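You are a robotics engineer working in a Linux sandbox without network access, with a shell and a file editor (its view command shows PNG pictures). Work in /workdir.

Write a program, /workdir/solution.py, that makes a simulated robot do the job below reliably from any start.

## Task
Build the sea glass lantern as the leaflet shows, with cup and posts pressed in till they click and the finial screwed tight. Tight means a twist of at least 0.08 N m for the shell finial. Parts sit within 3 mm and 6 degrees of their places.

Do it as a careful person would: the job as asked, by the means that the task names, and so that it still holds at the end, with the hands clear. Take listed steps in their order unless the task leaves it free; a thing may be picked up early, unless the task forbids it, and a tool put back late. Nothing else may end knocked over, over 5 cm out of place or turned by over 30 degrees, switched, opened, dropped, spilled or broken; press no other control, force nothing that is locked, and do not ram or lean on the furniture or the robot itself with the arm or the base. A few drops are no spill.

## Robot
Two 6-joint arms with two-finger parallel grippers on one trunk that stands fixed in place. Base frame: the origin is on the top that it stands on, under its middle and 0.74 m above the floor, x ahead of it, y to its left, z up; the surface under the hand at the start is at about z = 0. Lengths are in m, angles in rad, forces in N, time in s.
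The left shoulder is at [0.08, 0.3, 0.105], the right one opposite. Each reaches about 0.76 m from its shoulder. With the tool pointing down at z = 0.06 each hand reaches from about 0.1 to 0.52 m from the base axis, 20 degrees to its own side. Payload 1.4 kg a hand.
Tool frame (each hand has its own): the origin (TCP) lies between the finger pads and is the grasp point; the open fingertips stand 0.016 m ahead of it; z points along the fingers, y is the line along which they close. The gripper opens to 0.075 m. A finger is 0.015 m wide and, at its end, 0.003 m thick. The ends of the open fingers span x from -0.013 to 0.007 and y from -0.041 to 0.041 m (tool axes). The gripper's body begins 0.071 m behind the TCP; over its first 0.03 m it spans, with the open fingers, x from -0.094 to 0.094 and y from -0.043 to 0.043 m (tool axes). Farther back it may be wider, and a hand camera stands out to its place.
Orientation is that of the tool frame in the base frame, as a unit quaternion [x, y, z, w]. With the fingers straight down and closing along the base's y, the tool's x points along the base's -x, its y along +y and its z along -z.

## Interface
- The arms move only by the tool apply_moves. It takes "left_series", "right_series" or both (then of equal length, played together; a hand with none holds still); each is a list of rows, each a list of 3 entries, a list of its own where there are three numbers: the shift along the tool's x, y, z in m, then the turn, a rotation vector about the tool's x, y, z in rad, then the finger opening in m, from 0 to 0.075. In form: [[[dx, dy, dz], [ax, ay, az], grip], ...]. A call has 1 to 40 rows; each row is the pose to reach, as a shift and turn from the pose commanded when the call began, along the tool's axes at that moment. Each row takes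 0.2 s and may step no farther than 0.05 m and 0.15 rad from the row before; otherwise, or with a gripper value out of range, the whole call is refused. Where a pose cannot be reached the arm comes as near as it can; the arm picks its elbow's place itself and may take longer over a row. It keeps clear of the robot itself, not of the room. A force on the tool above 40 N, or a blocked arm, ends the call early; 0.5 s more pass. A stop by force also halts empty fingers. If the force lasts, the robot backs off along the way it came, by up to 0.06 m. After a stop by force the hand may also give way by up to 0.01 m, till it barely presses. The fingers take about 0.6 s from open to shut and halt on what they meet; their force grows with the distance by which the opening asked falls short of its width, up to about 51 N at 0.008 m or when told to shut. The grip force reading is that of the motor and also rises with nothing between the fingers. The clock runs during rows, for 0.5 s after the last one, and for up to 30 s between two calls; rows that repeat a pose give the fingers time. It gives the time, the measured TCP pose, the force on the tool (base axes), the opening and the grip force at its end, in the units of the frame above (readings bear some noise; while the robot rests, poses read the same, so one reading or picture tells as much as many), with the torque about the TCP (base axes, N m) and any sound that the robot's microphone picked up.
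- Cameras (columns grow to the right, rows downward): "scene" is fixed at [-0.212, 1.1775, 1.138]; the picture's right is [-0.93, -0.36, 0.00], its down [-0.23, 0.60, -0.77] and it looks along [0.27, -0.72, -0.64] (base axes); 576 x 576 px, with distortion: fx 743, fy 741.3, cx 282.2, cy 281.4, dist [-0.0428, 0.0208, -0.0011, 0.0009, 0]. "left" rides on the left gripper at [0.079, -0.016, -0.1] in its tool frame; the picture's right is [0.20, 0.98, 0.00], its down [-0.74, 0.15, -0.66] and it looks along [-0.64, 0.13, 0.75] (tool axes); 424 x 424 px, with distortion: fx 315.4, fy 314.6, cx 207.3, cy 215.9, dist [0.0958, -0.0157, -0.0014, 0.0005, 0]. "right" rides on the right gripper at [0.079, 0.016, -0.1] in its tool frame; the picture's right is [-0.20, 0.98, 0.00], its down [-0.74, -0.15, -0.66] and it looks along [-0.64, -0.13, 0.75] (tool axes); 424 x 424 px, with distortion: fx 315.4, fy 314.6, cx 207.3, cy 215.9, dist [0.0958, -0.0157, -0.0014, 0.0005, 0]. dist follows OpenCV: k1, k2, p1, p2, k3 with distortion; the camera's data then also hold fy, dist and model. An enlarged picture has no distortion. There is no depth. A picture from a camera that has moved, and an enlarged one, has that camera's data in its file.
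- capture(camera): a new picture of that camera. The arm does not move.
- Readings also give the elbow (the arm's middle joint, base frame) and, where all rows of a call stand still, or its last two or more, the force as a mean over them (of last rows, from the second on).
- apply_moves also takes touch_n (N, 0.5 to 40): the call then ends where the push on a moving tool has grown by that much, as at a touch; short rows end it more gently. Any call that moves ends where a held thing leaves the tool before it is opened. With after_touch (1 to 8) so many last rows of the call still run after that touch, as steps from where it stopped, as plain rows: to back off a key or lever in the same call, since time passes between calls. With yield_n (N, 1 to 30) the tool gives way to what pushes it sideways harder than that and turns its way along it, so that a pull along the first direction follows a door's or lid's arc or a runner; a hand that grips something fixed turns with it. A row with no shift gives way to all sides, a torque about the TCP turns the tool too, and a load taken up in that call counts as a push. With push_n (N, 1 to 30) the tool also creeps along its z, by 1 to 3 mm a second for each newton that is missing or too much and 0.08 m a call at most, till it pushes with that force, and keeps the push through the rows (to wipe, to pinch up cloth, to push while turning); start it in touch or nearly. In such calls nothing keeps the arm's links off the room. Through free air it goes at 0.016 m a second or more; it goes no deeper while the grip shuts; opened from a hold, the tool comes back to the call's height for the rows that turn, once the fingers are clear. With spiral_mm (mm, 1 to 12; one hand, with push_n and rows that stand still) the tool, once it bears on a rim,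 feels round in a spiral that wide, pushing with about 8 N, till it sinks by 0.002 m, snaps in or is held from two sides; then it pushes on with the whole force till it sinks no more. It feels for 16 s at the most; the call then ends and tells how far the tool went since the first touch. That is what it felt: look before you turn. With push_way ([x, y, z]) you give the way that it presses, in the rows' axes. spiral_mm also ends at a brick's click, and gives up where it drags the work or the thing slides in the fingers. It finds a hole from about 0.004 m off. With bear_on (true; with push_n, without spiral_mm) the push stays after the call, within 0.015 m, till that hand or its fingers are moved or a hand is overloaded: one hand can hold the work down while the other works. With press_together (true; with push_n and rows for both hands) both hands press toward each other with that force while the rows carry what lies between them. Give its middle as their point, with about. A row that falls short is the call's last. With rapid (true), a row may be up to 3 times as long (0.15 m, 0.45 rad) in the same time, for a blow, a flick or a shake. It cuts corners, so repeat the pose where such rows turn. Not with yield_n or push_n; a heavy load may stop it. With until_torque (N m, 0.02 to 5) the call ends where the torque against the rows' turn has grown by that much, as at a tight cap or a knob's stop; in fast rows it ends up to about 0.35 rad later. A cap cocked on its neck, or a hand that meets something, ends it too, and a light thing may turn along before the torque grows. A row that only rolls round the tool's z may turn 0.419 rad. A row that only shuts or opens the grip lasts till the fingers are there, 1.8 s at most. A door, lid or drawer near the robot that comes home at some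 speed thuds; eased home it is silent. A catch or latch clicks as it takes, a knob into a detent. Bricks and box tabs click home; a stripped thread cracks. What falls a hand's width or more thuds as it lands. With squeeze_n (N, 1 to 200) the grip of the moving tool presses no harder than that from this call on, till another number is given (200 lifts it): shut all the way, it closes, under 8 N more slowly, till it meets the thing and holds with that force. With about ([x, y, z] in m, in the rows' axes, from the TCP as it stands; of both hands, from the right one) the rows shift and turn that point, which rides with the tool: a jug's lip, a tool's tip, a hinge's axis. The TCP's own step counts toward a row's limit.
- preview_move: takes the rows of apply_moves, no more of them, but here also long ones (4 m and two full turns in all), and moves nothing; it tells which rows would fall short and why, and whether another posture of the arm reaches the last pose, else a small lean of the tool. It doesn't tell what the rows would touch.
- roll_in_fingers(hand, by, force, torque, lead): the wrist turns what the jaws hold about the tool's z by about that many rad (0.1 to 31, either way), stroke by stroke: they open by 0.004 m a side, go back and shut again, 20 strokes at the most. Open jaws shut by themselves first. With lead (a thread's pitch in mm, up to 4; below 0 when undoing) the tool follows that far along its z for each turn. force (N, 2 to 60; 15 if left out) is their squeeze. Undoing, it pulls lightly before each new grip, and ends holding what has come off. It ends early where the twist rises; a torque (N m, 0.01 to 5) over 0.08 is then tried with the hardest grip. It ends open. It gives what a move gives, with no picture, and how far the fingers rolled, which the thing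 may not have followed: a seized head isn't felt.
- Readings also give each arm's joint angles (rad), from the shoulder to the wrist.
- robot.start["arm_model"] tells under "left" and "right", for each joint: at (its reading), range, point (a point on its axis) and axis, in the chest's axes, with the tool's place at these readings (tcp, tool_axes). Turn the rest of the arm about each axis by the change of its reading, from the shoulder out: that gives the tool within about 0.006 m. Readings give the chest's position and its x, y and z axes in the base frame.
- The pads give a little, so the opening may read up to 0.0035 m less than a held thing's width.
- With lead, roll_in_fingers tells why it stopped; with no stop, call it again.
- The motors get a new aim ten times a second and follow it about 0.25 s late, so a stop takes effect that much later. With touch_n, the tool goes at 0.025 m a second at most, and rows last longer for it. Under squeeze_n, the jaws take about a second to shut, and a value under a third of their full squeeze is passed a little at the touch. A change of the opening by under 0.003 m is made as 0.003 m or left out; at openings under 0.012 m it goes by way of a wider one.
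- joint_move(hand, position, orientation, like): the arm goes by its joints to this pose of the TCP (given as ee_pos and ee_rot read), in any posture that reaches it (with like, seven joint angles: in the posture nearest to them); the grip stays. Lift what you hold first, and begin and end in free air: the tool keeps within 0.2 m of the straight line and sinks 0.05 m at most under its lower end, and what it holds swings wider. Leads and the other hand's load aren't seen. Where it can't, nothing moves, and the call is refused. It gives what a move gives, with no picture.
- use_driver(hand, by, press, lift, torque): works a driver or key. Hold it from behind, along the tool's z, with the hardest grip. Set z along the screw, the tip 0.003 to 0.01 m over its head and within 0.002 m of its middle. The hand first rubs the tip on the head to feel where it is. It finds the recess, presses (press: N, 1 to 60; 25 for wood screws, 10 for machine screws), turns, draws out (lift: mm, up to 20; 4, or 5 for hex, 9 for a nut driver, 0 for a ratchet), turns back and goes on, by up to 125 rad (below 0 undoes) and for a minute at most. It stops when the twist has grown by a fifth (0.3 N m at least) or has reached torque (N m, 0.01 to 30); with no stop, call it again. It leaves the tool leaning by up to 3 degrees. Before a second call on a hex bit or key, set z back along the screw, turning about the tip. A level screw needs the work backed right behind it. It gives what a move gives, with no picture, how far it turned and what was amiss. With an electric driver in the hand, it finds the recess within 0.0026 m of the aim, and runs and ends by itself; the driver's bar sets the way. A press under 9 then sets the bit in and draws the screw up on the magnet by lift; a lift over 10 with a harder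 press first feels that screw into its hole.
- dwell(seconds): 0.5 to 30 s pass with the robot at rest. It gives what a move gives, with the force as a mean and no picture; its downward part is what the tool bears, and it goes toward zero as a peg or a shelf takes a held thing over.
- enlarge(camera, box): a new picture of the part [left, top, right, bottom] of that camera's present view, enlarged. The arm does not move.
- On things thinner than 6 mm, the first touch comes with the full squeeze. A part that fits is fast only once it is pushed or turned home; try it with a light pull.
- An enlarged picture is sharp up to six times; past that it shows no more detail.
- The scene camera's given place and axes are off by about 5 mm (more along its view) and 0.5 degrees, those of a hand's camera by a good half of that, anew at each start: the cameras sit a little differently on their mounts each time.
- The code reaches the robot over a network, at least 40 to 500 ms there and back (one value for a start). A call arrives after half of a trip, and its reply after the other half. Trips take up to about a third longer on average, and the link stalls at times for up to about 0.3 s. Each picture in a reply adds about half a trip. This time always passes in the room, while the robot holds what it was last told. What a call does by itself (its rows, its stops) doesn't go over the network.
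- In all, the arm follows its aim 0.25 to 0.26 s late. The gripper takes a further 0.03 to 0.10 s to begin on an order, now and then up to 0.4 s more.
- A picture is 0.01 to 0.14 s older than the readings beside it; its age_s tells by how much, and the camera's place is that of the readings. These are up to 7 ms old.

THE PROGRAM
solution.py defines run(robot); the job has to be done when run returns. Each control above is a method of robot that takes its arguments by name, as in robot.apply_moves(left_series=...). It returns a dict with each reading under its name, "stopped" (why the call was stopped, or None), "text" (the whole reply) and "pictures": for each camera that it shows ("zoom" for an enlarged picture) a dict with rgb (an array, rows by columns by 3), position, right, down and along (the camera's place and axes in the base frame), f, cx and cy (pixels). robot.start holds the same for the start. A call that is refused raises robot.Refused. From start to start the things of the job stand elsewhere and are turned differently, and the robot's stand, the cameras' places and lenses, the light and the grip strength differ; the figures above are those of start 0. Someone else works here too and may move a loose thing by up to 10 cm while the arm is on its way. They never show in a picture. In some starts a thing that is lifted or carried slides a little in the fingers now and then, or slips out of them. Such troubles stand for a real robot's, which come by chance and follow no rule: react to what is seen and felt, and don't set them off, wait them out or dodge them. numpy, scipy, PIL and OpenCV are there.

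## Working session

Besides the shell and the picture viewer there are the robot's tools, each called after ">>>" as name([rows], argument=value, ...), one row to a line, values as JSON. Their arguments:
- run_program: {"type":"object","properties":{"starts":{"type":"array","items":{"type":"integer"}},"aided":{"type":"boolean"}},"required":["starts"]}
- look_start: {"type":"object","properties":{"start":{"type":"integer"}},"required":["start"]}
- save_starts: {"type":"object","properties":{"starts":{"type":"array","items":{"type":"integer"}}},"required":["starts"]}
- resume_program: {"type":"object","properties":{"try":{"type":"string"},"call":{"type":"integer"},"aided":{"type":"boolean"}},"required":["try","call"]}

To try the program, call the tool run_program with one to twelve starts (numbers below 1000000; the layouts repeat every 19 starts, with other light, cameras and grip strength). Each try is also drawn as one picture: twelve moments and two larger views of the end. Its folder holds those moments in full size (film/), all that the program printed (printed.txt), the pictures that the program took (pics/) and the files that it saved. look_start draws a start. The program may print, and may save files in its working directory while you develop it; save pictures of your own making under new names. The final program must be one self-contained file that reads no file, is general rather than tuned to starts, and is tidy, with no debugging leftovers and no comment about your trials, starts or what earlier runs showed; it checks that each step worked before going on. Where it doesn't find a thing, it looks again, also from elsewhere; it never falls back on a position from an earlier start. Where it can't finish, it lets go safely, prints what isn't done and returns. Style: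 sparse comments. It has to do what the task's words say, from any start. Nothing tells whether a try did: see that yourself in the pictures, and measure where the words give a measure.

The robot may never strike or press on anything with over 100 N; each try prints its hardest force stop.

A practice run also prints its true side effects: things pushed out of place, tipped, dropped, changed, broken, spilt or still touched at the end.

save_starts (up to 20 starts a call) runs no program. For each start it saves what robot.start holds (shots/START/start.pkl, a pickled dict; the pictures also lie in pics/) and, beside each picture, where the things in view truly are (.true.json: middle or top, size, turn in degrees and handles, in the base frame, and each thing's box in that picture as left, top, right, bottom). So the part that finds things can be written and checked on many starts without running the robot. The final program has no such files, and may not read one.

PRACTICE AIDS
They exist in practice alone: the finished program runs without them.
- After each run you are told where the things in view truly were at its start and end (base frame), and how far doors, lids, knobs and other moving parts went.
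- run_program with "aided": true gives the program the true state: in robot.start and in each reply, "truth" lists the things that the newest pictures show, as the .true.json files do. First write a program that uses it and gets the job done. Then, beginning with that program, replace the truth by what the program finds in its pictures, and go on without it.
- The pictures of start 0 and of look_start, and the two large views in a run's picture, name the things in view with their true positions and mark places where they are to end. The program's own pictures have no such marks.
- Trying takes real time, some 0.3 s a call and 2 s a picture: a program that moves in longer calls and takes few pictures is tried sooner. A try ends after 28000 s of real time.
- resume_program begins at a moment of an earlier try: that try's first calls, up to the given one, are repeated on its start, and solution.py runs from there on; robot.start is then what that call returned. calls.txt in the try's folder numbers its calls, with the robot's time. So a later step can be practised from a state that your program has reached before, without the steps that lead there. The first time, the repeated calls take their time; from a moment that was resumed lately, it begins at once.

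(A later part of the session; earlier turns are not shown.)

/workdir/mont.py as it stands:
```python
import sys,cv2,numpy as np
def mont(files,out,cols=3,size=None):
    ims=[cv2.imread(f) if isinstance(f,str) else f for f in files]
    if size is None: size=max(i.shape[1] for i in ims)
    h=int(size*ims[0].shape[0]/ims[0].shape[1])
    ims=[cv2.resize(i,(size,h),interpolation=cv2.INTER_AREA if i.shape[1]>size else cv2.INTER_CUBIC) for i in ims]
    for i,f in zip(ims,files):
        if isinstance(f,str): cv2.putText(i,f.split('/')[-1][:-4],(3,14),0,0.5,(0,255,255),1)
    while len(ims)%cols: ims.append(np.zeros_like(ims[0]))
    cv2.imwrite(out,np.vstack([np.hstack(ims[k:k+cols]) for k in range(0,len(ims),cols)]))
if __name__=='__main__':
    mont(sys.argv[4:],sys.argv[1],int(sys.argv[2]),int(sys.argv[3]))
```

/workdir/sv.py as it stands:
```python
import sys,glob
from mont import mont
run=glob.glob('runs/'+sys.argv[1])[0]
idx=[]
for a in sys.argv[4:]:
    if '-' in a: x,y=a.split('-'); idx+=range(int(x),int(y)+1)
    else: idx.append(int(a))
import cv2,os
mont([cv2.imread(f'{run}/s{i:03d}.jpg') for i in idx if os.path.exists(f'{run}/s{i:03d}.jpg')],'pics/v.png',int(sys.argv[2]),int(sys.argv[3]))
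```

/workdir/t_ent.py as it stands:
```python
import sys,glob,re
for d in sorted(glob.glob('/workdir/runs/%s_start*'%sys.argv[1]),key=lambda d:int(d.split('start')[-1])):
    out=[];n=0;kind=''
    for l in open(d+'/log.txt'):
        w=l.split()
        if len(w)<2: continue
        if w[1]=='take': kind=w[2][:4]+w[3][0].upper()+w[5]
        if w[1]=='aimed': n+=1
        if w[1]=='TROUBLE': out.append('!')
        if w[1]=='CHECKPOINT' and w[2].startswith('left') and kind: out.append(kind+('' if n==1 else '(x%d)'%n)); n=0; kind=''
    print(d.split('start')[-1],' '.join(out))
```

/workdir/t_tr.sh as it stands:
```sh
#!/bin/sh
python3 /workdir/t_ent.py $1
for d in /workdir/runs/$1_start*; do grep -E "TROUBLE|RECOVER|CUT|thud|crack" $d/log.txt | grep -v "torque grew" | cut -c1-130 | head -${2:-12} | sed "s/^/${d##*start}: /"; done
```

>>> run_program(starts=[85,86,87,88,89,90,91,92,93,94,95,96])

```text
start 85: the program ran to its end; ended at 1144 s after 595 calls; force stops 0; side effects: none; picture: runs/035_start85/film.png
truly, at the start (base frame, m): lantern base middle [0.284, -0.199, 0.017], turned 84.0 degrees; sea glass pane middle [0.36, -0.345, 0.057], turned 0.0 degrees; sea glass pane middle [0.36, -0.425, 0.057], turned 0.0 degrees; sea glass pane middle [0.36, -0.385, 0.057], turned 0.0 degrees; sea glass pane middle [0.361, -0.465, 0.057], turned 0.0 degrees; votive candle middle [0.386, -0.028, 0.025], turned 43.0 degrees; top frame middle [0.228, 0.206, 0.006], turned 30.0 degrees; lantern roof middle [0.206, -0.368, 0.03], turned 113.0 degrees; corner post middle [0.424, 0.238, 0.07], turned -106.0 degrees; corner post middle [0.41, 0.19, 0.07], turned -106.0 degrees; corner post middle [0.396, 0.142, 0.07], turned -106.0 degrees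; corner post middle [0.382, 0.094, 0.07], turned -106.0 degrees; candle cup middle [0.27, -0.016, 0.012], turned 174.0 degrees; shell finial middle [0.603, -0.475, 0.014], turned -172.0 degrees; post block middle [0.403, 0.166, 0.014], turned -106.0 degrees; pane block middle [0.36, -0.405, 0.013], turned -90.0 degrees
truly, at the end (base frame, m): lantern base middle [0.283, -0.156, 0.017], turned 88.0 degrees; sea glass pane middle [0.282, -0.203, 0.075], turned -2.0 degrees; sea glass pane middle [0.331, -0.158, 0.075], turned 88.0 degrees; sea glass pane middle [0.285, -0.108, 0.075], turned -2.0 degrees; sea glass pane middle [0.235, -0.154, 0.075], turned 88.0 degrees; top frame middle [0.283, -0.156, 0.132], turned -3.0 degrees; lantern roof middle [0.283, -0.156, 0.16], turned 176.0 degrees; corner post middle [0.233, -0.202, 0.074], turned 178.0 degrees; corner post middle [0.329, -0.206, 0.074], turned 178.0 degrees; corner post middle [0.333, -0.11, 0.074], turned 178.0 degrees; corner post middle [0.237, -0.106, 0.074], turned 178.0 degrees; shell finial middle [0.283, -0.156, 0.202], turned -151.0 degrees; pane block middle [0.36, -0.405, 0.013], turned -90.0 degrees; post block middle [0.402, 0.166, 0.014], turned -106.0 degrees

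start 86: the program ran to its end; ended at 1326 s after 593 calls; force stops 0; side effects: none; picture: runs/035_start86/film.png
truly, at the start (base frame, m): lantern base middle [0.343, 0.023, 0.017], turned -111.0 degrees; sea glass pane middle [0.434, -0.21, 0.057], turned -7.0 degrees; sea glass pane middle [0.424, -0.289, 0.057], turned -7.0 degrees; sea glass pane middle [0.429, -0.249, 0.057], turned -7.0 degrees; sea glass pane middle [0.419, -0.329, 0.057], turned -7.0 degrees; votive candle middle [0.471, 0.128, 0.025], turned 10.0 degrees; top frame middle [0.239, 0.359, 0.006], turned -97.0 degrees; lantern roof middle [0.143, -0.078, 0.03], turned -60.0 degrees; corner post middle [0.392, 0.329, 0.07], turned -87.0 degrees; corner post middle [0.395, 0.279, 0.07], turned -87.0 degrees; corner post middle [0.398, 0.229, 0.07], turned -87.0 degrees; corner post middle [0.401, 0.179, 0.07], turned -87.0 degrees; candle cup middle [0.392, -0.116, 0.012], turned 112.0 degrees; shell finial middle [0.261, -0.224, 0.014], turned -81.0 degrees; pane block middle [0.426, -0.269, 0.013], turned -97.0 degrees; post block middle [0.396, 0.254, 0.014], turned -87.0 degrees
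truly, at the end (base frame, m): lantern base middle [0.33, 0.04, 0.017], turned -84.0 degrees; sea glass pane middle [0.335, -0.007, 0.075], turned 7.0 degrees; sea glass pane middle [0.282, 0.035, 0.075], turned 96.0 degrees; sea glass pane middle [0.324, 0.088, 0.075], turned 6.0 degrees; sea glass pane middle [0.377, 0.045, 0.075], turned 96.0 degrees; votive candle middle [0.331, 0.04, 0.062], turned -26.0 degrees; top frame middle [0.33, 0.04, 0.132], turned 96.0 degrees; lantern roof middle [0.33, 0.04, 0.16], turned -85.0 degrees; corner post middle [0.277, 0.082, 0.074], turned -173.0 degrees; corner post middle [0.288, -0.013, 0.074], turned -173.0 degrees; corner post middle [0.372, 0.093, 0.074], turned -84.0 degrees; corner post middle [0.383, -0.002, 0.074], turned -174.0 degrees; shell finial middle [0.33, 0.04, 0.202], turned -126.0 degrees; post block middle [0.396, 0.254, 0.014], turned -87.0 degrees; pane block middle [0.426, -0.269, 0.013], turned -97.0 degrees

start 87: the program ran to its end; ended at 1044 s after 554 calls; force stops 0; side effects: none; picture: runs/035_start87/film.png
truly, at the start (base frame, m): lantern base middle [0.366, 0.029, 0.017], turned 91.0 degrees; sea glass pane middle [0.446, -0.186, 0.057], turned -15.0 degrees; sea glass pane middle [0.425, -0.263, 0.057], turned -15.0 degrees; sea glass pane middle [0.436, -0.224, 0.057], turned -15.0 degrees; sea glass pane middle [0.415, -0.302, 0.057], turned -15.0 degrees; votive candle middle [0.275, 0.2, 0.025], turned 70.0 degrees; top frame middle [0.216, 0.369, 0.006], turned -140.0 degrees; lantern roof middle [0.214, -0.364, 0.03], turned 103.0 degrees; corner post middle [0.419, 0.366, 0.07], turned -84.0 degrees; corner post middle [0.425, 0.316,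 0.07], turned -84.0 degrees; corner post middle [0.43, 0.267, 0.07], turned -84.0 degrees; corner post middle [0.435, 0.217, 0.07], turned -84.0 degrees; candle cup middle [0.274, -0.145, 0.012], turned -91.0 degrees; shell finial middle [0.131, -0.24, 0.014], turned 164.0 degrees; post block middle [0.427, 0.292, 0.014], turned -84.0 degrees; pane block middle [0.43, -0.244, 0.013], turned -105.0 degrees
truly, at the end (base frame, m): lantern base middle [0.366, 0.029, 0.017], turned 91.0 degrees; top frame middle [0.366, 0.029, 0.132], turned 90.0 degrees; lantern roof middle [0.366, 0.029, 0.16], turned 179.0 degrees; corner post middle [0.317, 0.076, 0.074], turned -89.0 degrees; corner post middle [0.319, -0.02, 0.074], turned -179.0 degrees; shell finial middle [0.366, 0.029, 0.202], turned -67.0 degrees; post block middle [0.427, 0.292, 0.014], turned -84.0 degrees; pane block middle [0.43, -0.243, 0.013], turned -104.0 degrees

start 88: the program ran to its end; ended at 1173 s after 660 calls; force stops 0; side effects: none; picture: runs/035_start88/film.png
truly, at the start (base frame, m): lantern base middle [0.381, -0.127, 0.017], turned 169.0 degrees; sea glass pane middle [0.448, -0.296, 0.057], turned -17.0 degrees; sea glass pane middle [0.425, -0.373, 0.057], turned -17.0 degrees; sea glass pane middle [0.436, -0.335, 0.057], turned -17.0 degrees; sea glass pane middle [0.414, -0.411, 0.057], turned -17.0 degrees; votive candle middle [0.546, 0.243, 0.025], turned -154.0 degrees; top frame middle [0.261, 0.264, 0.006], turned -137.0 degrees; lantern roof middle [0.192, -0.197, 0.03], turned 81.0 degrees; corner post middle [0.404, 0.284, 0.07], turned -92.0 degrees; corner post middle [0.403, 0.234, 0.07], turned -92.0 degrees; corner post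 middle [0.401, 0.184, 0.07], turned -92.0 degrees; candle cup middle [0.203, -0.01, 0.012], turned -116.0 degrees; shell finial middle [0.296, -0.374, 0.014], turned 127.0 degrees; pane block middle [0.431, -0.354, 0.013], turned -107.0 degrees; post block middle [0.402, 0.209, 0.014], turned -92.0 degrees; thumb nut middle [0.545, 0.51, 0.008], turned 90.0 degrees
truly, at the end (base frame, m): lantern base middle [0.327, -0.047, 0.017], turned 178.0 degrees; sea glass pane middle [0.326, -0.095, 0.075], turned -2.0 degrees; sea glass pane middle [0.425, -0.373, 0.057], turned -17.0 degrees; sea glass pane middle [0.414, -0.411, 0.057], turned -17.0 degrees; top frame middle [0.261, 0.264, 0.006], turned -137.0 degrees; lantern roof middle [0.192, -0.197, 0.03], turned 81.0 degrees; corner post middle [0.277, -0.094, 0.074], turned 178.0 degrees; corner post middle [0.373, -0.097, 0.074], turned -1.0 degrees; shell finial middle [0.296, -0.374, 0.014], turned 127.0 degrees; pane block middle [0.431, -0.353, 0.013], turned -107.0 degrees; post block middle [0.402, 0.209, 0.014], turned -92.0 degrees; lantern leaflet middle [0.619, -0.09, 0.133], turned -90.0 degrees; thumb nut middle [0.545, 0.51, 0.008], turned 90.0 degrees
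Stopped, as not found: pane. Not done: pane, pane, pane, frame, roof, finial, tightening the finial.

start 89: the program ran to its end; ended at 1045 s after 585 calls; force stops 0; side effects: none; picture: runs/035_start89/film.png
truly, at the start (base frame, m): lantern base middle [0.371, 0.022, 0.017], turned -55.0 degrees; sea glass pane middle [0.319, -0.143, 0.057], turned 6.0 degrees; sea glass pane middle [0.327, -0.223, 0.057], turned 6.0 degrees; sea glass pane middle [0.323, -0.183, 0.057], turned 6.0 degrees; sea glass pane middle [0.331, -0.262, 0.057], turned 6.0 degrees; votive candle middle [0.115, 0.092, 0.025], turned 175.0 degrees; top frame middle [0.209, 0.384, 0.006], turned 63.0 degrees; lantern roof middle [0.111, -0.102, 0.03], turned -6.0 degrees; corner post middle [0.416, 0.372, 0.07], turned -75.0 degrees; corner post middle [0.429, 0.323, 0.07], turned -75.0 degrees; corner post middle [0.442, 0.275, 0.07], turned -75.0 degrees; corner post middle [0.455, 0.227, 0.07], turned -75.0 degrees; candle cup middle [0.222, 0.234, 0.012], turned -8.0 degrees; shell finial middle [0.57, -0.289, 0.014], turned 170.0 degrees; post block middle [0.436, 0.299, 0.014], turned -75.0 degrees; pane block middle [0.325, -0.203, 0.013], turned -84.0 degrees
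truly, at the end (base frame, m): lantern base middle [0.301, 0.024, 0.017], turned -73.0 degrees; top frame middle [0.301, 0.024, 0.132], turned -74.0 degrees; lantern roof middle [0.301, 0.024, 0.16], turned 15.0 degrees; corner post middle [0.269, -0.036, 0.074], turned -163.0 degrees; corner post middle [0.333, 0.085, 0.074], turned -163.0 degrees; shell finial middle [0.301, 0.024, 0.202], turned -118.0 degrees; pane block middle [0.325, -0.203, 0.013], turned -84.0 degrees; post block middle [0.435, 0.299, 0.014], turned -75.0 degrees

start 90: the program ran to its end; ended at 1158 s after 553 calls; force stops 0; side effects: none; picture: runs/035_start90/film.png
truly, at the start (base frame, m): lantern base middle [0.347, -0.046, 0.017], turned 172.0 degrees; sea glass pane middle [0.414, -0.268, 0.057], turned 4.0 degrees; sea glass pane middle [0.42, -0.348, 0.057], turned 4.0 degrees; sea glass pane middle [0.417, -0.308, 0.057], turned 4.0 degrees; sea glass pane middle [0.423, -0.388, 0.057], turned 4.0 degrees; votive candle middle [0.158, -0.087, 0.025], turned 90.0 degrees; top frame middle [0.258, 0.209, 0.006], turned 37.0 degrees; lantern roof middle [0.268, -0.262, 0.03], turned 148.0 degrees; corner post middle [0.452, 0.269, 0.07], turned -101.0 degrees; corner post middle [0.443, 0.22, 0.07], turned -101.0 degrees; corner post middle [0.433, 0.171, 0.07], turned -101.0 degrees; candle cup middle [0.203, 0.355, 0.012], turned -117.0 degrees; shell finial middle [0.549, -0.371, 0.014], turned -45.0 degrees; pane block middle [0.418, -0.328, 0.013], turned -86.0 degrees; post block middle [0.438, 0.195, 0.014], turned -101.0 degrees; thumb nut middle [0.545, 0.51, 0.008], turned 90.0 degrees
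truly, at the end (base frame, m): lantern base middle [0.347, -0.046, 0.017], turned 172.0 degrees; sea glass pane middle [0.341, -0.093, 0.075], turned -7.0 degrees; sea glass pane middle [0.394, -0.051, 0.075], turned 82.0 degrees; sea glass pane middle [0.353, 0.002, 0.075], turned -8.0 degrees; sea glass pane middle [0.3, -0.039, 0.075], turned 83.0 degrees; top frame middle [0.347, -0.046, 0.132], turned 82.0 degrees; lantern roof middle [0.347, -0.045, 0.16], turned -99.0 degrees; corner post middle [0.388, -0.099, 0.074], turned -98.0 degrees; corner post middle [0.293, -0.087, 0.074], turned 172.0 degrees; corner post middle [0.401, -0.004, 0.074], turned -98.0 degrees; corner post middle [0.306, 0.008, 0.074], turned -97.0 degrees; shell finial middle [0.347, -0.045, 0.202], turned -127.0 degrees; pane block middle [0.418, -0.328, 0.013], turned -86.0 degrees; post block middle [0.438, 0.195, 0.014], turned -101.0 degrees; thumb nut middle [0.545, 0.51, 0.008], turned 90.0 degrees; wick bar middle [0.48, 0.58, 0.007], turned -90.0 degrees

start 91: the program ran to its end; ended at 1104 s after 572 calls; force stops 0; side effects: none; picture: runs/035_start91/film.png
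truly, at the start (base frame, m): lantern base middle [0.323, -0.076, 0.017], turned 84.0 degrees; sea glass pane middle [0.449, -0.291, 0.057], turned -4.0 degrees; sea glass pane middle [0.444, -0.371, 0.057], turned -4.0 degrees; sea glass pane middle [0.447, -0.331, 0.057], turned -4.0 degrees; sea glass pane middle [0.442, -0.411, 0.057], turned -4.0 degrees; votive candle middle [0.32, 0.169, 0.025], turned -72.0 degrees; top frame middle [0.204, 0.224, 0.006], turned 99.0 degrees; lantern roof middle [0.203, -0.238, 0.03], turned 163.0 degrees; corner post middle [0.411, 0.28, 0.07], turned -91.0 degrees; corner post middle [0.41, 0.23, 0.07], turned -91.0 degrees; corner post middle [0.409, 0.18, 0.07], turned -91.0 degrees; corner post middle [0.409, 0.13, 0.07], turned -91.0 degrees; candle cup middle [0.529, 0.202, 0.012], turned 173.0 degrees; pane block middle [0.445, -0.351, 0.013], turned -94.0 degrees; post block middle [0.41, 0.205, 0.014], turned -91.0 degrees; thumb nut middle [0.545, 0.51, 0.008], turned 90.0 degrees
truly, at the end (base frame, m): lantern base middle [0.323, -0.076, 0.017], turned 84.0 degrees; sea glass pane middle [0.318, -0.123, 0.075], turned -6.0 degrees; sea glass pane middle [0.275, -0.071, 0.075], turned 84.0 degrees; sea glass pane middle [0.328, -0.028, 0.075], turned -6.0 degrees; sea glass pane middle [0.37, -0.081, 0.075], turned 84.0 degrees; votive candle middle [0.323, -0.076, 0.062], turned -41.0 degrees; top frame middle [0.323, -0.076, 0.132], turned -6.0 degrees; lantern roof middle [0.323, -0.076, 0.16], turned -97.0 degrees; corner post middle [0.366, -0.128, 0.074], turned 174.0 degrees; corner post middle [0.375, -0.033, 0.074], turned -96.0 degrees; corner post middle [0.27, -0.119, 0.074], turned 175.0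 degrees; corner post middle [0.28, -0.023, 0.074], turned 175.0 degrees; candle cup middle [0.323, -0.076, 0.038], turned -174.0 degrees; shell finial middle [0.323, -0.076, 0.202], turned -64.0 degrees; post block middle [0.409, 0.205, 0.014], turned -91.0 degrees; pane block middle [0.445, -0.351, 0.013], turned -94.0 degrees

start 92: the program ran to its end; ended at 1094 s after 604 calls; force stops 0; side effects: none; picture: runs/035_start92/film.png
truly, at the start (base frame, m): lantern base middle [0.257, 0.028, 0.017], turned -75.0 degrees; sea glass pane middle [0.417, -0.204, 0.057], turned 5.0 degrees; sea glass pane middle [0.425, -0.284, 0.057], turned 5.0 degrees; sea glass pane middle [0.421, -0.244, 0.057], turned 5.0 degrees; sea glass pane middle [0.428, -0.324, 0.057], turned 5.0 degrees; votive candle middle [0.055, 0.102, 0.025], turned -48.0 degrees; top frame middle [0.213, 0.377, 0.006], turned -3.0 degrees; lantern roof middle [0.237, -0.212, 0.03], turned 68.0 degrees; corner post middle [0.429, 0.369, 0.07], turned -74.0 degrees; corner post middle [0.443, 0.321, 0.07], turned -74.0 degrees; corner post middle [0.456, 0.272, 0.07], turned -74.0 degrees; corner post middle [0.47, 0.224, 0.07], turned -74.0 degrees; candle cup middle [0.417, 0.076, 0.012], turned -69.0 degrees; shell finial middle [0.174, -0.363, 0.014], turned -157.0 degrees; pane block middle [0.423, -0.264, 0.013], turned -85.0 degrees; post block middle [0.449, 0.297, 0.014], turned -74.0 degrees
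truly, at the end (base frame, m): lantern base middle [0.257, 0.028, 0.017], turned -75.0 degrees; sea glass pane middle [0.245, 0.075, 0.075], turned 15.0 degrees; sea glass pane middle [0.303, 0.04, 0.075], turned 104.0 degrees; sea glass pane middle [0.269, -0.019, 0.075], turned 15.0 degrees; sea glass pane middle [0.211, 0.015, 0.075], turned 105.0 degrees; top frame middle [0.257, 0.028, 0.132], turned -166.0 degrees; lantern roof middle [0.257, 0.028, 0.16], turned 13.0 degrees; corner post middle [0.223, -0.031, 0.074], turned -165.0 degrees; corner post middle [0.198, 0.062, 0.074], turned -165.0 degrees; corner post middle [0.291, 0.086, 0.074], turned -165.0 degrees; corner post middle [0.316, -0.006, 0.074], turned -165.0 degrees; shell finial middle [0.257, 0.028, 0.202], turned -49.0 degrees; pane block middle [0.423, -0.264, 0.013], turned -85.0 degrees; post block middle [0.449, 0.297, 0.014], turned -74.0 degrees

start 93: the program ran to its end; ended at 1340 s after 637 calls; force stops 0; side effects: none; picture: runs/035_start93/film.png
truly, at the start (base frame, m): lantern base middle [0.336, -0.113, 0.017], turned 9.0 degrees; sea glass pane middle [0.426, -0.268, 0.057], turned 8.0 degrees; sea glass pane middle [0.437, -0.348, 0.057], turned 8.0 degrees; sea glass pane middle [0.431, -0.308, 0.057], turned 8.0 degrees; sea glass pane middle [0.443, -0.387, 0.057], turned 8.0 degrees; votive candle middle [0.241, 0.043, 0.025], turned 156.0 degrees; top frame middle [0.258, 0.275, 0.006], turned 54.0 degrees; lantern roof middle [0.298, -0.363, 0.03], turned 178.0 degrees; corner post middle [0.404, 0.181, 0.07], turned -92.0 degrees; corner post middle [0.4, 0.081, 0.07], turned -92.0 degrees; corner post middle [0.397, 0.031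, 0.07], turned -92.0 degrees; candle cup middle [0.155, -0.119, 0.012], turned -84.0 degrees; shell finial middle [0.158, -0.385, 0.014], turned -86.0 degrees; post block middle [0.401, 0.106, 0.014], turned -92.0 degrees; thumb nut middle [0.545, 0.51, 0.008], turned 90.0 degrees; pane block middle [0.434, -0.328, 0.013], turned -82.0 degrees
truly, at the end (base frame, m): lantern base middle [0.303, -0.088, 0.017], turned -4.0 degrees; sea glass pane middle [0.3, -0.136, 0.075], turned -4.0 degrees; sea glass pane middle [0.352, -0.092, 0.075], turned 86.0 degrees; sea glass pane middle [0.306, -0.04, 0.075], turned -4.0 degrees; sea glass pane middle [0.256, -0.084, 0.075], turned 86.0 degrees; votive candle middle [0.303, -0.088, 0.062], turned 136.0 degrees; top frame middle [0.303, -0.088, 0.132], turned -95.0 degrees; lantern roof middle [0.303, -0.088, 0.16], turned 174.0 degrees; corner post middle [0.348, -0.139, 0.074], turned 176.0 degrees; corner post middle [0.355, -0.044, 0.074], turned -94.0 degrees; corner post middle [0.252, -0.133, 0.074], turned 176.0 degrees; corner post middle [0.259, -0.037, 0.074], turned 176.0 degrees; shell finial middle [0.303, -0.088, 0.202], turned -95.0 degrees; pane block middle [0.434, -0.328, 0.013], turned -82.0 degrees; post block middle [0.4, 0.106, 0.014], turned -92.0 degrees

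start 94: the program ran to its end; ended at 1165 s after 585 calls; force stops 0; side effects: none; picture: runs/035_start94/film.png
truly, at the start (base frame, m): lantern base middle [0.367, 0.038, 0.017], turned -98.0 degrees; sea glass pane middle [0.42, -0.155, 0.057], turned 7.0 degrees; sea glass pane middle [0.43, -0.235, 0.057], turned 7.0 degrees; sea glass pane middle [0.425, -0.195, 0.057], turned 7.0 degrees; sea glass pane middle [0.435, -0.274, 0.057], turned 7.0 degrees; votive candle middle [0.188, 0.031, 0.025], turned -30.0 degrees; top frame middle [0.237, 0.377, 0.006], turned -75.0 degrees; lantern roof middle [0.162, -0.098, 0.03], turned 40.0 degrees; corner post middle [0.417, 0.334, 0.07], turned -101.0 degrees; corner post middle [0.408, 0.285, 0.07], turned -101.0 degrees; corner post middle [0.399, 0.236, 0.07], turned -101.0 degrees; corner post middle [0.389, 0.187, 0.07], turned -101.0 degrees; candle cup middle [0.227, 0.157, 0.012], turned 137.0 degrees; shell finial middle [0.145, -0.301, 0.014], turned -157.0 degrees; pane block middle [0.428, -0.215, 0.013], turned -83.0 degrees; post block middle [0.403, 0.26, 0.014], turned -101.0 degrees
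truly, at the end (base frame, m): lantern base middle [0.318, 0.04, 0.017], turned -82.0 degrees; sea glass pane middle [0.323, -0.008, 0.075], turned 8.0 degrees; sea glass pane middle [0.365, 0.047, 0.075], turned 98.0 degrees; sea glass pane middle [0.311, 0.087, 0.075], turned 8.0 degrees; sea glass pane middle [0.27, 0.033, 0.075], turned 97.0 degrees; top frame middle [0.318, 0.04, 0.132], turned 97.0 degrees; lantern roof middle [0.318, 0.04, 0.16], turned 6.0 degrees; corner post middle [0.372, -0.001, 0.074], turned -172.0 degrees; corner post middle [0.276, -0.014, 0.074], turned -172.0 degrees; corner post middle [0.264, 0.081, 0.074], turned -172.0 degrees; shell finial middle [0.318, 0.04, 0.202], turned -76.0 degrees; post block middle [0.402, 0.26, 0.014], turned -101.0 degrees; pane block middle [0.428, -0.215, 0.013], turned -83.0 degrees

start 95: the program ran to its end; ended at 1208 s after 567 calls; force stops 0; side effects: none; picture: runs/035_start95/film.png
truly, at the start (base frame, m): lantern base middle [0.213, 0.05, 0.017], turned 94.0 degrees; sea glass pane middle [0.327, -0.299, 0.057], turned -26.0 degrees; sea glass pane middle [0.292, -0.371, 0.057], turned -26.0 degrees; sea glass pane middle [0.31, -0.335, 0.057], turned -26.0 degrees; sea glass pane middle [0.275, -0.407, 0.057], turned -26.0 degrees; votive candle middle [0.386, 0.297, 0.025], turned 121.0 degrees; top frame middle [0.193, 0.246, 0.006], turned 1.0 degrees; lantern roof middle [0.216, -0.125, 0.03], turned -54.0 degrees; corner post middle [0.413, 0.197, 0.07], turned -90.0 degrees; corner post middle [0.413, 0.147, 0.07], turned -90.0 degrees; corner post middle [0.413, 0.097, 0.07], turned -90.0 degrees; corner post middle [0.413, 0.047, 0.07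], turned -90.0 degrees; candle cup middle [0.445, -0.032, 0.012], turned 79.0 degrees; shell finial middle [0.441, -0.13, 0.014], turned 75.0 degrees; pane block middle [0.301, -0.353, 0.013], turned -116.0 degrees; post block middle [0.413, 0.122, 0.014], turned -90.0 degrees
truly, at the end (base frame, m): lantern base middle [0.198, 0.051, 0.017], turned 114.0 degrees; sea glass pane middle [0.217, 0.007, 0.075], turned 25.0 degrees; sea glass pane middle [0.154, 0.032, 0.075], turned 114.0 degrees; sea glass pane middle [0.178, 0.095, 0.075], turned 25.0 degrees; sea glass pane middle [0.241, 0.07, 0.075], turned 114.0 degrees; top frame middle [0.198, 0.051, 0.132], turned -67.0 degrees; lantern roof middle [0.198, 0.051, 0.16], turned -68.0 degrees; corner post middle [0.174, -0.012, 0.074], turned -155.0 degrees; corner post middle [0.134, 0.075, 0.074], turned -156.0 degrees; corner post middle [0.261, 0.027, 0.074], turned -156.0 degrees; corner post middle [0.222, 0.114, 0.074], turned -156.0 degrees; shell finial middle [0.198, 0.051, 0.202], turned -29.0 degrees; pane block middle [0.301, -0.353, 0.013], turned -116.0 degrees; post block middle [0.413, 0.122, 0.014], turned -90.0 degrees; lantern leaflet middle [0.619, -0.09, 0.133], turned -90.0 degrees

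start 96: the program ran to its end; ended at 1257 s after 606 calls; force stops 0; side effects: none; picture: runs/035_start96/film.png
truly, at the start (base frame, m): lantern base middle [0.331, -0.098, 0.017], turned -101.0 degrees; sea glass pane middle [0.449, -0.323, 0.057], turned 1.0 degrees; sea glass pane middle [0.451, -0.403, 0.057], turned 1.0 degrees; sea glass pane middle [0.45, -0.363, 0.057], turned 1.0 degrees; sea glass pane middle [0.452, -0.443, 0.057], turned 1.0 degrees; votive candle middle [0.317, 0.035, 0.025], turned -177.0 degrees; top frame middle [0.294, 0.229, 0.006], turned 45.0 degrees; lantern roof middle [0.322, -0.347, 0.03], turned 0.0 degrees; corner post middle [0.461, 0.186, 0.07], turned -100.0 degrees; corner post middle [0.453, 0.137, 0.07], turned -100.0 degrees; corner post middle [0.444, 0.088, 0.07], turned -100.0 degrees; corner post middle [0.435, 0.039, 0.07], turned -100.0 degrees; candle cup middle [0.152, 0.011, 0.012], turned 44.0 degrees; shell finial middle [0.315, -0.475, 0.014], turned 107.0 degrees; post block middle [0.448, 0.112, 0.014], turned -100.0 degrees; pane block middle [0.451, -0.383, 0.013], turned -89.0 degrees
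truly, at the end (base frame, m): lantern base middle [0.331, -0.098, 0.017], turned -101.0 degrees; sea glass pane middle [0.322, -0.145, 0.075], turned -10.0 degrees; sea glass pane middle [0.284, -0.09, 0.075], turned 79.0 degrees; sea glass pane middle [0.34, -0.051, 0.075], turned -10.0 degrees; sea glass pane middle [0.378, -0.107, 0.075], turned 79.0 degrees; top frame middle [0.331, -0.098, 0.132], turned 79.0 degrees; lantern roof middle [0.331, -0.098, 0.16], turned 78.0 degrees; corner post middle [0.369, -0.154, 0.074], turned -102.0 degrees; corner post middle [0.387, -0.06, 0.074], turned -101.0 degrees; corner post middle [0.275, -0.137, 0.074], turned 169.0 degrees; corner post middle [0.293, -0.042, 0.074], turned 169.0 degrees; shell finial middle [0.331, -0.098, 0.202], turned 140.0 degrees; pane block middle [0.451, -0.383, 0.013], turned -89.0 degrees; post block middle [0.448, 0.112, 0.014], turned -100.0 degrees; lantern leaflet middle [0.619, -0.09, 0.133], turned -90.0 degrees
```

```bash
cd /workdir; ./t_tr.sh 035 | cut -c1-260; grep -n "TROUBLE\|RECOVER\|CHECKPOINT" runs/035_start88/log.txt
```

```text
85 cupR0 candR10 postL20 postL30(x3) postR45(x2) postL55 paneR26 paneR31 paneR41 paneR46 framR20 roofR35 finiR15
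86 cupR10 candL10 postL10 postL15 postL15 postL20(x3) paneR36 ! paneR46(x2) paneR36 paneR46 framL20 roofR40 finiR15
87 cupR10 candL10 postL15 postL20 postL20 postL25 paneR36 paneR51 paneR36 paneR46 framL25 ! roofL45(x2) finiR30
88 cupR0 candL15 postL15 postL20(x2) postL20(x2) postR45 ! paneR31(x2) ! !
89 cupL5 candL10 postL15 postL15(x2) postL15 postL20 paneR26 paneR36 paneR36 paneR46 framL20 roofL30 finiR21
90 cupL10 candR10 postL15 postL20 postL20(x2) postL55 paneR31 paneR46 paneR31 paneR36 framL25 roofR35 finiR18
91 cupL10 candL15 postL15 postL20 postL25(x2) postL55 paneR31 paneR41 paneR31 paneR41 framL25 roofR35 finiR30
92 cupL5 candR10 postL15 postL15 postL15 postL20 paneR31 paneR41 paneR31 paneR41 framL20 roofR35(x2) finiR25
93 cupR0 candR5 postL20 postL25 postL25 postL55(x2) paneR31 paneR41 paneR36 paneR41 framL25 roofR30 finiR25
94 cupL0 candL5 postL10(x2) postL15 postL15 postL20 paneR31 paneR46 paneR31 paneR46 framL20 roofR35 finiR30
95 cupR10 candL5 postL15 postL15(x3) postL20 postL20 paneR31 paneR36 paneR31 paneR40 framL20 roofR35 finiR30
96 cupR0 candR5 postL20(x2) postL25 postL25(x2) postL55(x3) paneR31 paneR36 paneR26 paneR31 framL30 roofR30 ! finiR15
86:  783 TROUBLE the pane stuck in its grooves
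87:  794 TROUBLE the roof was not where it should be
87:  794 RECOVER roof None [ 0.21 -0.36  0.  ]
88:  791 TROUBLE the pane stuck in its grooves
88:  892 TROUBLE the pane was not where it should be
88:  892 RECOVER pane right [0.33 0.   0.15]
88: 1204 TROUBLE not found: pane
90:  505    call 154 left CUT out of reach left hand out of reach, approached as far as the arm can: row 4 (row 4: the arm would meet 
91:  526    call 158 left CUT stopped in row 3 (left hand): the arm was blocked; the commanded pose is now the measured one heard: sna
96: 1052 TROUBLE the finial was not where it should be
96: 1052 RECOVER finial None [ 0.31 -0.46  0.01]
223: 364 CHECKPOINT survey call 190
253: 452 CHECKPOINT left12 call 234
275: 503 CHECKPOINT left11 call 264
299: 546 CHECKPOINT left10 call 289
339: 606 CHECKPOINT left9 call 325
374: 685 CHECKPOINT left8 call 371
401: 740 CHECKPOINT left7 call 400
427: 791 TROUBLE the pane stuck in its grooves
428: 791 CHECKPOINT trouble424 call 424
458: 845 CHECKPOINT left6 call 449
491: 892 TROUBLE the pane was not where it should be
492: 892 CHECKPOINT trouble470 call 470
493: 892 RECOVER pane right [0.33 0.   0.15]
680:1204 TROUBLE not found: pane
681:1204 CHECKPOINT trouble658 call 658
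696:1207 CHECKPOINT end call 660
```

```bash
cd /workdir && sed -n 401,510p runs/035_start88/log.txt | cut -c1-200
```

```text
 740 CHECKPOINT left7 call 400
 740 take pane right tilt 31 [ 0.04  0.15  1.85  0.63 -0.17 -0.29] 
 744    see 159 right pane block 0.99 n367 s6 OK
 745    see 160 right pane block 1.00 n385 s5 OK
 748    miss [-0.42 -0.06 -0.6   0.06  1.7  -0.14] gap 2.2 52.0
 751    hover [ 0.75  0.07  1.33  1.35 -0.37 -0.71] tilt 31
 760    see 161 right base 0.97 n192 s1 OK
 760    see 161 right pane 0.99 n121 s0 OK
 760    sight right [True, True] [ -0.61   0.6  127.14   0.33  16.67  -2.19] +-1.52
 761    see 162 scene base 0.96 n469 s14 OK
 761    see 162 scene pane 0.96 n235 s2 OK
 761    sight scene [True, True] [ -0.67   0.02 128.07  -0.37  14.07  -2.06] +-0.32
 766    see 163 right base 0.98 n243 s4 OK
 766    see 163 right pane 0.99 n153 s1 OK
 766    sight right [True, True] [ -1.78  -0.02 113.49   0.18   2.88   0.38] +-0.58
 767    see 164 scene base 0.97 n487 s1 OK
 768    see 164 scene pane 1.00 n236 s2 OK
 768    sight scene [True, True] [ -2.17  -0.01 113.93   1.2    1.83  -0.47] +-0.25
 769    aimed [  0.4   -0.17 110.6   -2.48  -4.4   -3.49]
 771    down to 108.0 [ -0.51  -1.06 106.26  -3.86   5.93   2.37] [1.2, 2.7, 2.1]
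 772    down to 103.0 [ -0.25  -0.68 102.5   -5.06   8.15   0.91] [2.0, 1.3, 2.4]
 774    down to 98.0 [-0.82  0.43 97.15 -0.69 -1.17  0.19] [3.7, 2.2, 2.8]
 776    down to 93.0 [-0.28 -0.03 94.17 -0.06 -0.92  4.16] [1.2, 2.4, 2.4]
 778    down to 88.0 [ 0.1  -0.13 87.4   0.34  3.45  1.64] [1.2, 2.4, 2.1]
 781    down to 65.5 [-2.13 -0.09 63.73 -5.51  9.37  3.73] [2.0, 1.8, 1.1]
 785    down to 43.7 [ -0.49   0.59  55.77  19.19 -14.13   0.67] [1.3, 1.8, 8.8]
 791 TROUBLE the pane stuck in its grooves
 791 CHECKPOINT trouble424 call 424
 791    hover [ 0.75  0.06  1.34  1.34 -0.37 -0.71] tilt 31
 793    see 165 right base 0.96 n195 s0 OK
 793    see 165 right pane 0.99 n113 s8 OK
 793    sight right [True, True] [  1.6   -1.9  122.88  -2.99 -32.3   -2.38] +-1.34
 794    see 166 scene base 0.97 n460 s1 OK
 795    see 166 scene pane 1.00 n236 s2 OK
 795    sight scene [True, True] [  1.29  -1.92 122.61  -2.5  -22.08  -3.61] +-0.31
 799    see 167 right base 0.91 n244 s2 OK
 799    see 167 right pane 0.99 n159 s2 OK
 799    sight right [True, True] [ -1.35  -0.75 113.47  -2.93   7.17  -5.08] +-0.46
 801    see 168 scene base 0.97 n478 s0 OK
 801    see 168 scene pane 0.99 n240 s1 OK
 801    sight scene [True, True] [ -1.53  -0.79 113.66  -2.47   6.72  -4.17] +-0.24
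 808    aimed [  0.84  -0.51 111.92  -1.04   0.38   0.64]
 810    down to 108.0 [ -0.72  -0.56 107.88  -3.54   6.57   2.14] [2.7, 1.3, 2.1]
 812    down to 103.0 [ -1.79   1.45 100.59   0.93   2.22   1.42] [2.5, 2.1, 1.6]
 814    down to 98.0 [ 0.89 -0.83 96.61  0.35  0.21 -5.44] [-1.6, -0.3, -2.4]
 817    down to 93.0 [-0.03 -0.57 91.94 -2.15  2.52 -0.65] [1.8, 1.7, 0.9]
 819    down to 88.0 [-0.2  -0.21 87.45 -2.08  4.5   1.02] [3.5, 2.6, 2.6]
 823    down to 65.6 [-0.89 -0.11 63.8  -5.1   4.4   2.22] [2.5, 2.0, 2.2]
 827    down to 43.7 [ 0.38 -0.73 43.8  -1.95  6.56 -4.33] [1.5, 3.1, 1.7]
 831    down to 21.9 [ 0.13 -0.26 21.52 -3.21  8.38 -2.73] [2.1, 2.1, 1.7]
 837    down to 0.0 [-0.85  0.17  1.31 -1.98  4.34  0.07] [3.5, 2.9, 5.5]
 839    seated [  0.41   1.02   1.69   9.59 -10.24   3.19] [1.7, 1.2, 5.6]
 844    see 169 right base 0.94 n796 s6 OK
 844    see 169 right pane 0.99 n77 s1 OK
 845    see 170 scene base 0.98 n614 s10 OK
 845    see 170 scene pane 0.99 n95 s0 OK
 845    verify [ 0.12 -0.59  0.1  -7.68  8.73 -3.04]
 845 CHECKPOINT left6 call 449
 845 take pane right tilt 36 [-0.07  0.05  2.    0.49 -0.13 -0.18] 
 848    see 171 right pane block 0.99 n386 s4 OK
 850    see 172 right pane block 0.95 n390 s2 OK
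 854    miss [-0.    0.38  0.12 -0.83  0.44 -0.01] gap 2.2 51.3
 858    hover [ 0.96  0.36  0.99  1.42 -0.51 -0.9 ] tilt 36
 864    see 173 right base 0.95 n255 s1 OK
 864    see 173 right pane 0.77 n123 s3 OK
 864    sight right [True, True] [  2.32  -4.75 126.65 -11.6  -37.48 -23.85] +-1.50
 876    see 174 right base 0.92 n157 s2 OK
 876    see 174 right pane 0.44 n143 s6 NO
 876    again pane 0.68 n202 s19 False
 876    sight right [True, False] [  2.48   0.68 126.02  21.31 -23.73   3.54] +-1.56
 878    see 175 scene base 0.96 n1172 s25 OK
 878    see 175 scene pane 0.40 n236 s12 NO
 878    again pane 0.79 n254 s14 False
 878    sight scene [True, False] [  2.35   0.76 126.24  22.09 -25.69   3.63] +-1.56
 879    see 176 left base 0.91 n945 s7 OK
 880    see 176 left pane 0.31 n123 s8 NO
 880    again pane 0.76 n189 s20 False
 880    sight left [True, False] [  2.41   0.76 126.24  22.21 -25.9    3.46] +-1.56
 885    see 177 right base 0.96 n237 s2 OK
 885    see 177 right pane 0.47 n123 s3 NO
 885    again pane 0.70 n105 s15 False
 886    sight right [True, False] [  2.14   1.36 126.89  25.71 -26.62   5.36] +-1.50
 887    see 178 scene base 0.79 n518 s1 OK
 887    see 178 scene pane 0.39 n236 s14 NO
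 887    again pane 0.51 n234 s4 False
 887    sight scene [True, False] [  2.13   1.35 126.89  25.7  -26.57   5.38] +-1.50
 889    see 179 left base 0.90 n881 s2 OK
 889    see 179 left pane 0.32 n133 s10 NO
 889    again pane 0.71 n151 s19 False
 889    sight left [True, False] [  2.14   1.34 126.9   25.71 -26.62   5.2 ] +-1.50
 892 TROUBLE the pane was not where it should be
 892 CHECKPOINT trouble470 call 470
 892 RECOVER pane right [0.33 0.   0.15]
 906    see 180 scene frame 0.98 n120 s0 OK
 906    edge 180 scene -0.5810000000000002
 907    candidate 181 scene pane 0.689 -0.592 0.36 n 257 s 2 colour 0.41 shown 1.00 False
 908    candidate 182 scene pane 0.156 -0.032 0.00 n 0 s 0 colour 0.04 shown 0.28 None
 913 explore left [0.14 0.06 0.02] ['pane'] []
 913    see 183 left base 0.96 n536 s2 OK
 913    edge 183 left None
 914    candidate 184 left pane 0.226 0.013 0.78 n 122 s 6 colour 0.25 shown 0.98 False
 915    candidate 185 left pane 0.139 -0.003 0.00 n 0 s 49 colour 0.01 shown 0.69 False
 920 explore right [ 0.14 -0.02  0.02] ['pane'] []
 920    see 186 right base 0.95 n370 s0 OK
 920    edge 186 right None
 921    candidate 187 right pane 0.186 -0.031 0.48 n 179 s 4 colour 0.42 shown 0.98 False
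 922    candidate 188 right pane 0.148 -0.018 0.41 n 71 s 13 colour 0.25 shown 1.00 False
 927 explore right [0.1  0.14 0.02] ['pane'] []
 928    see 189 right frame 0.96 n112 s0 OK
 928    edge 189 right None
```

```bash
cd /workdir && python3 sv.py 035_start88 4 400 171-179 183 184 186
```

```text
(no output)
```

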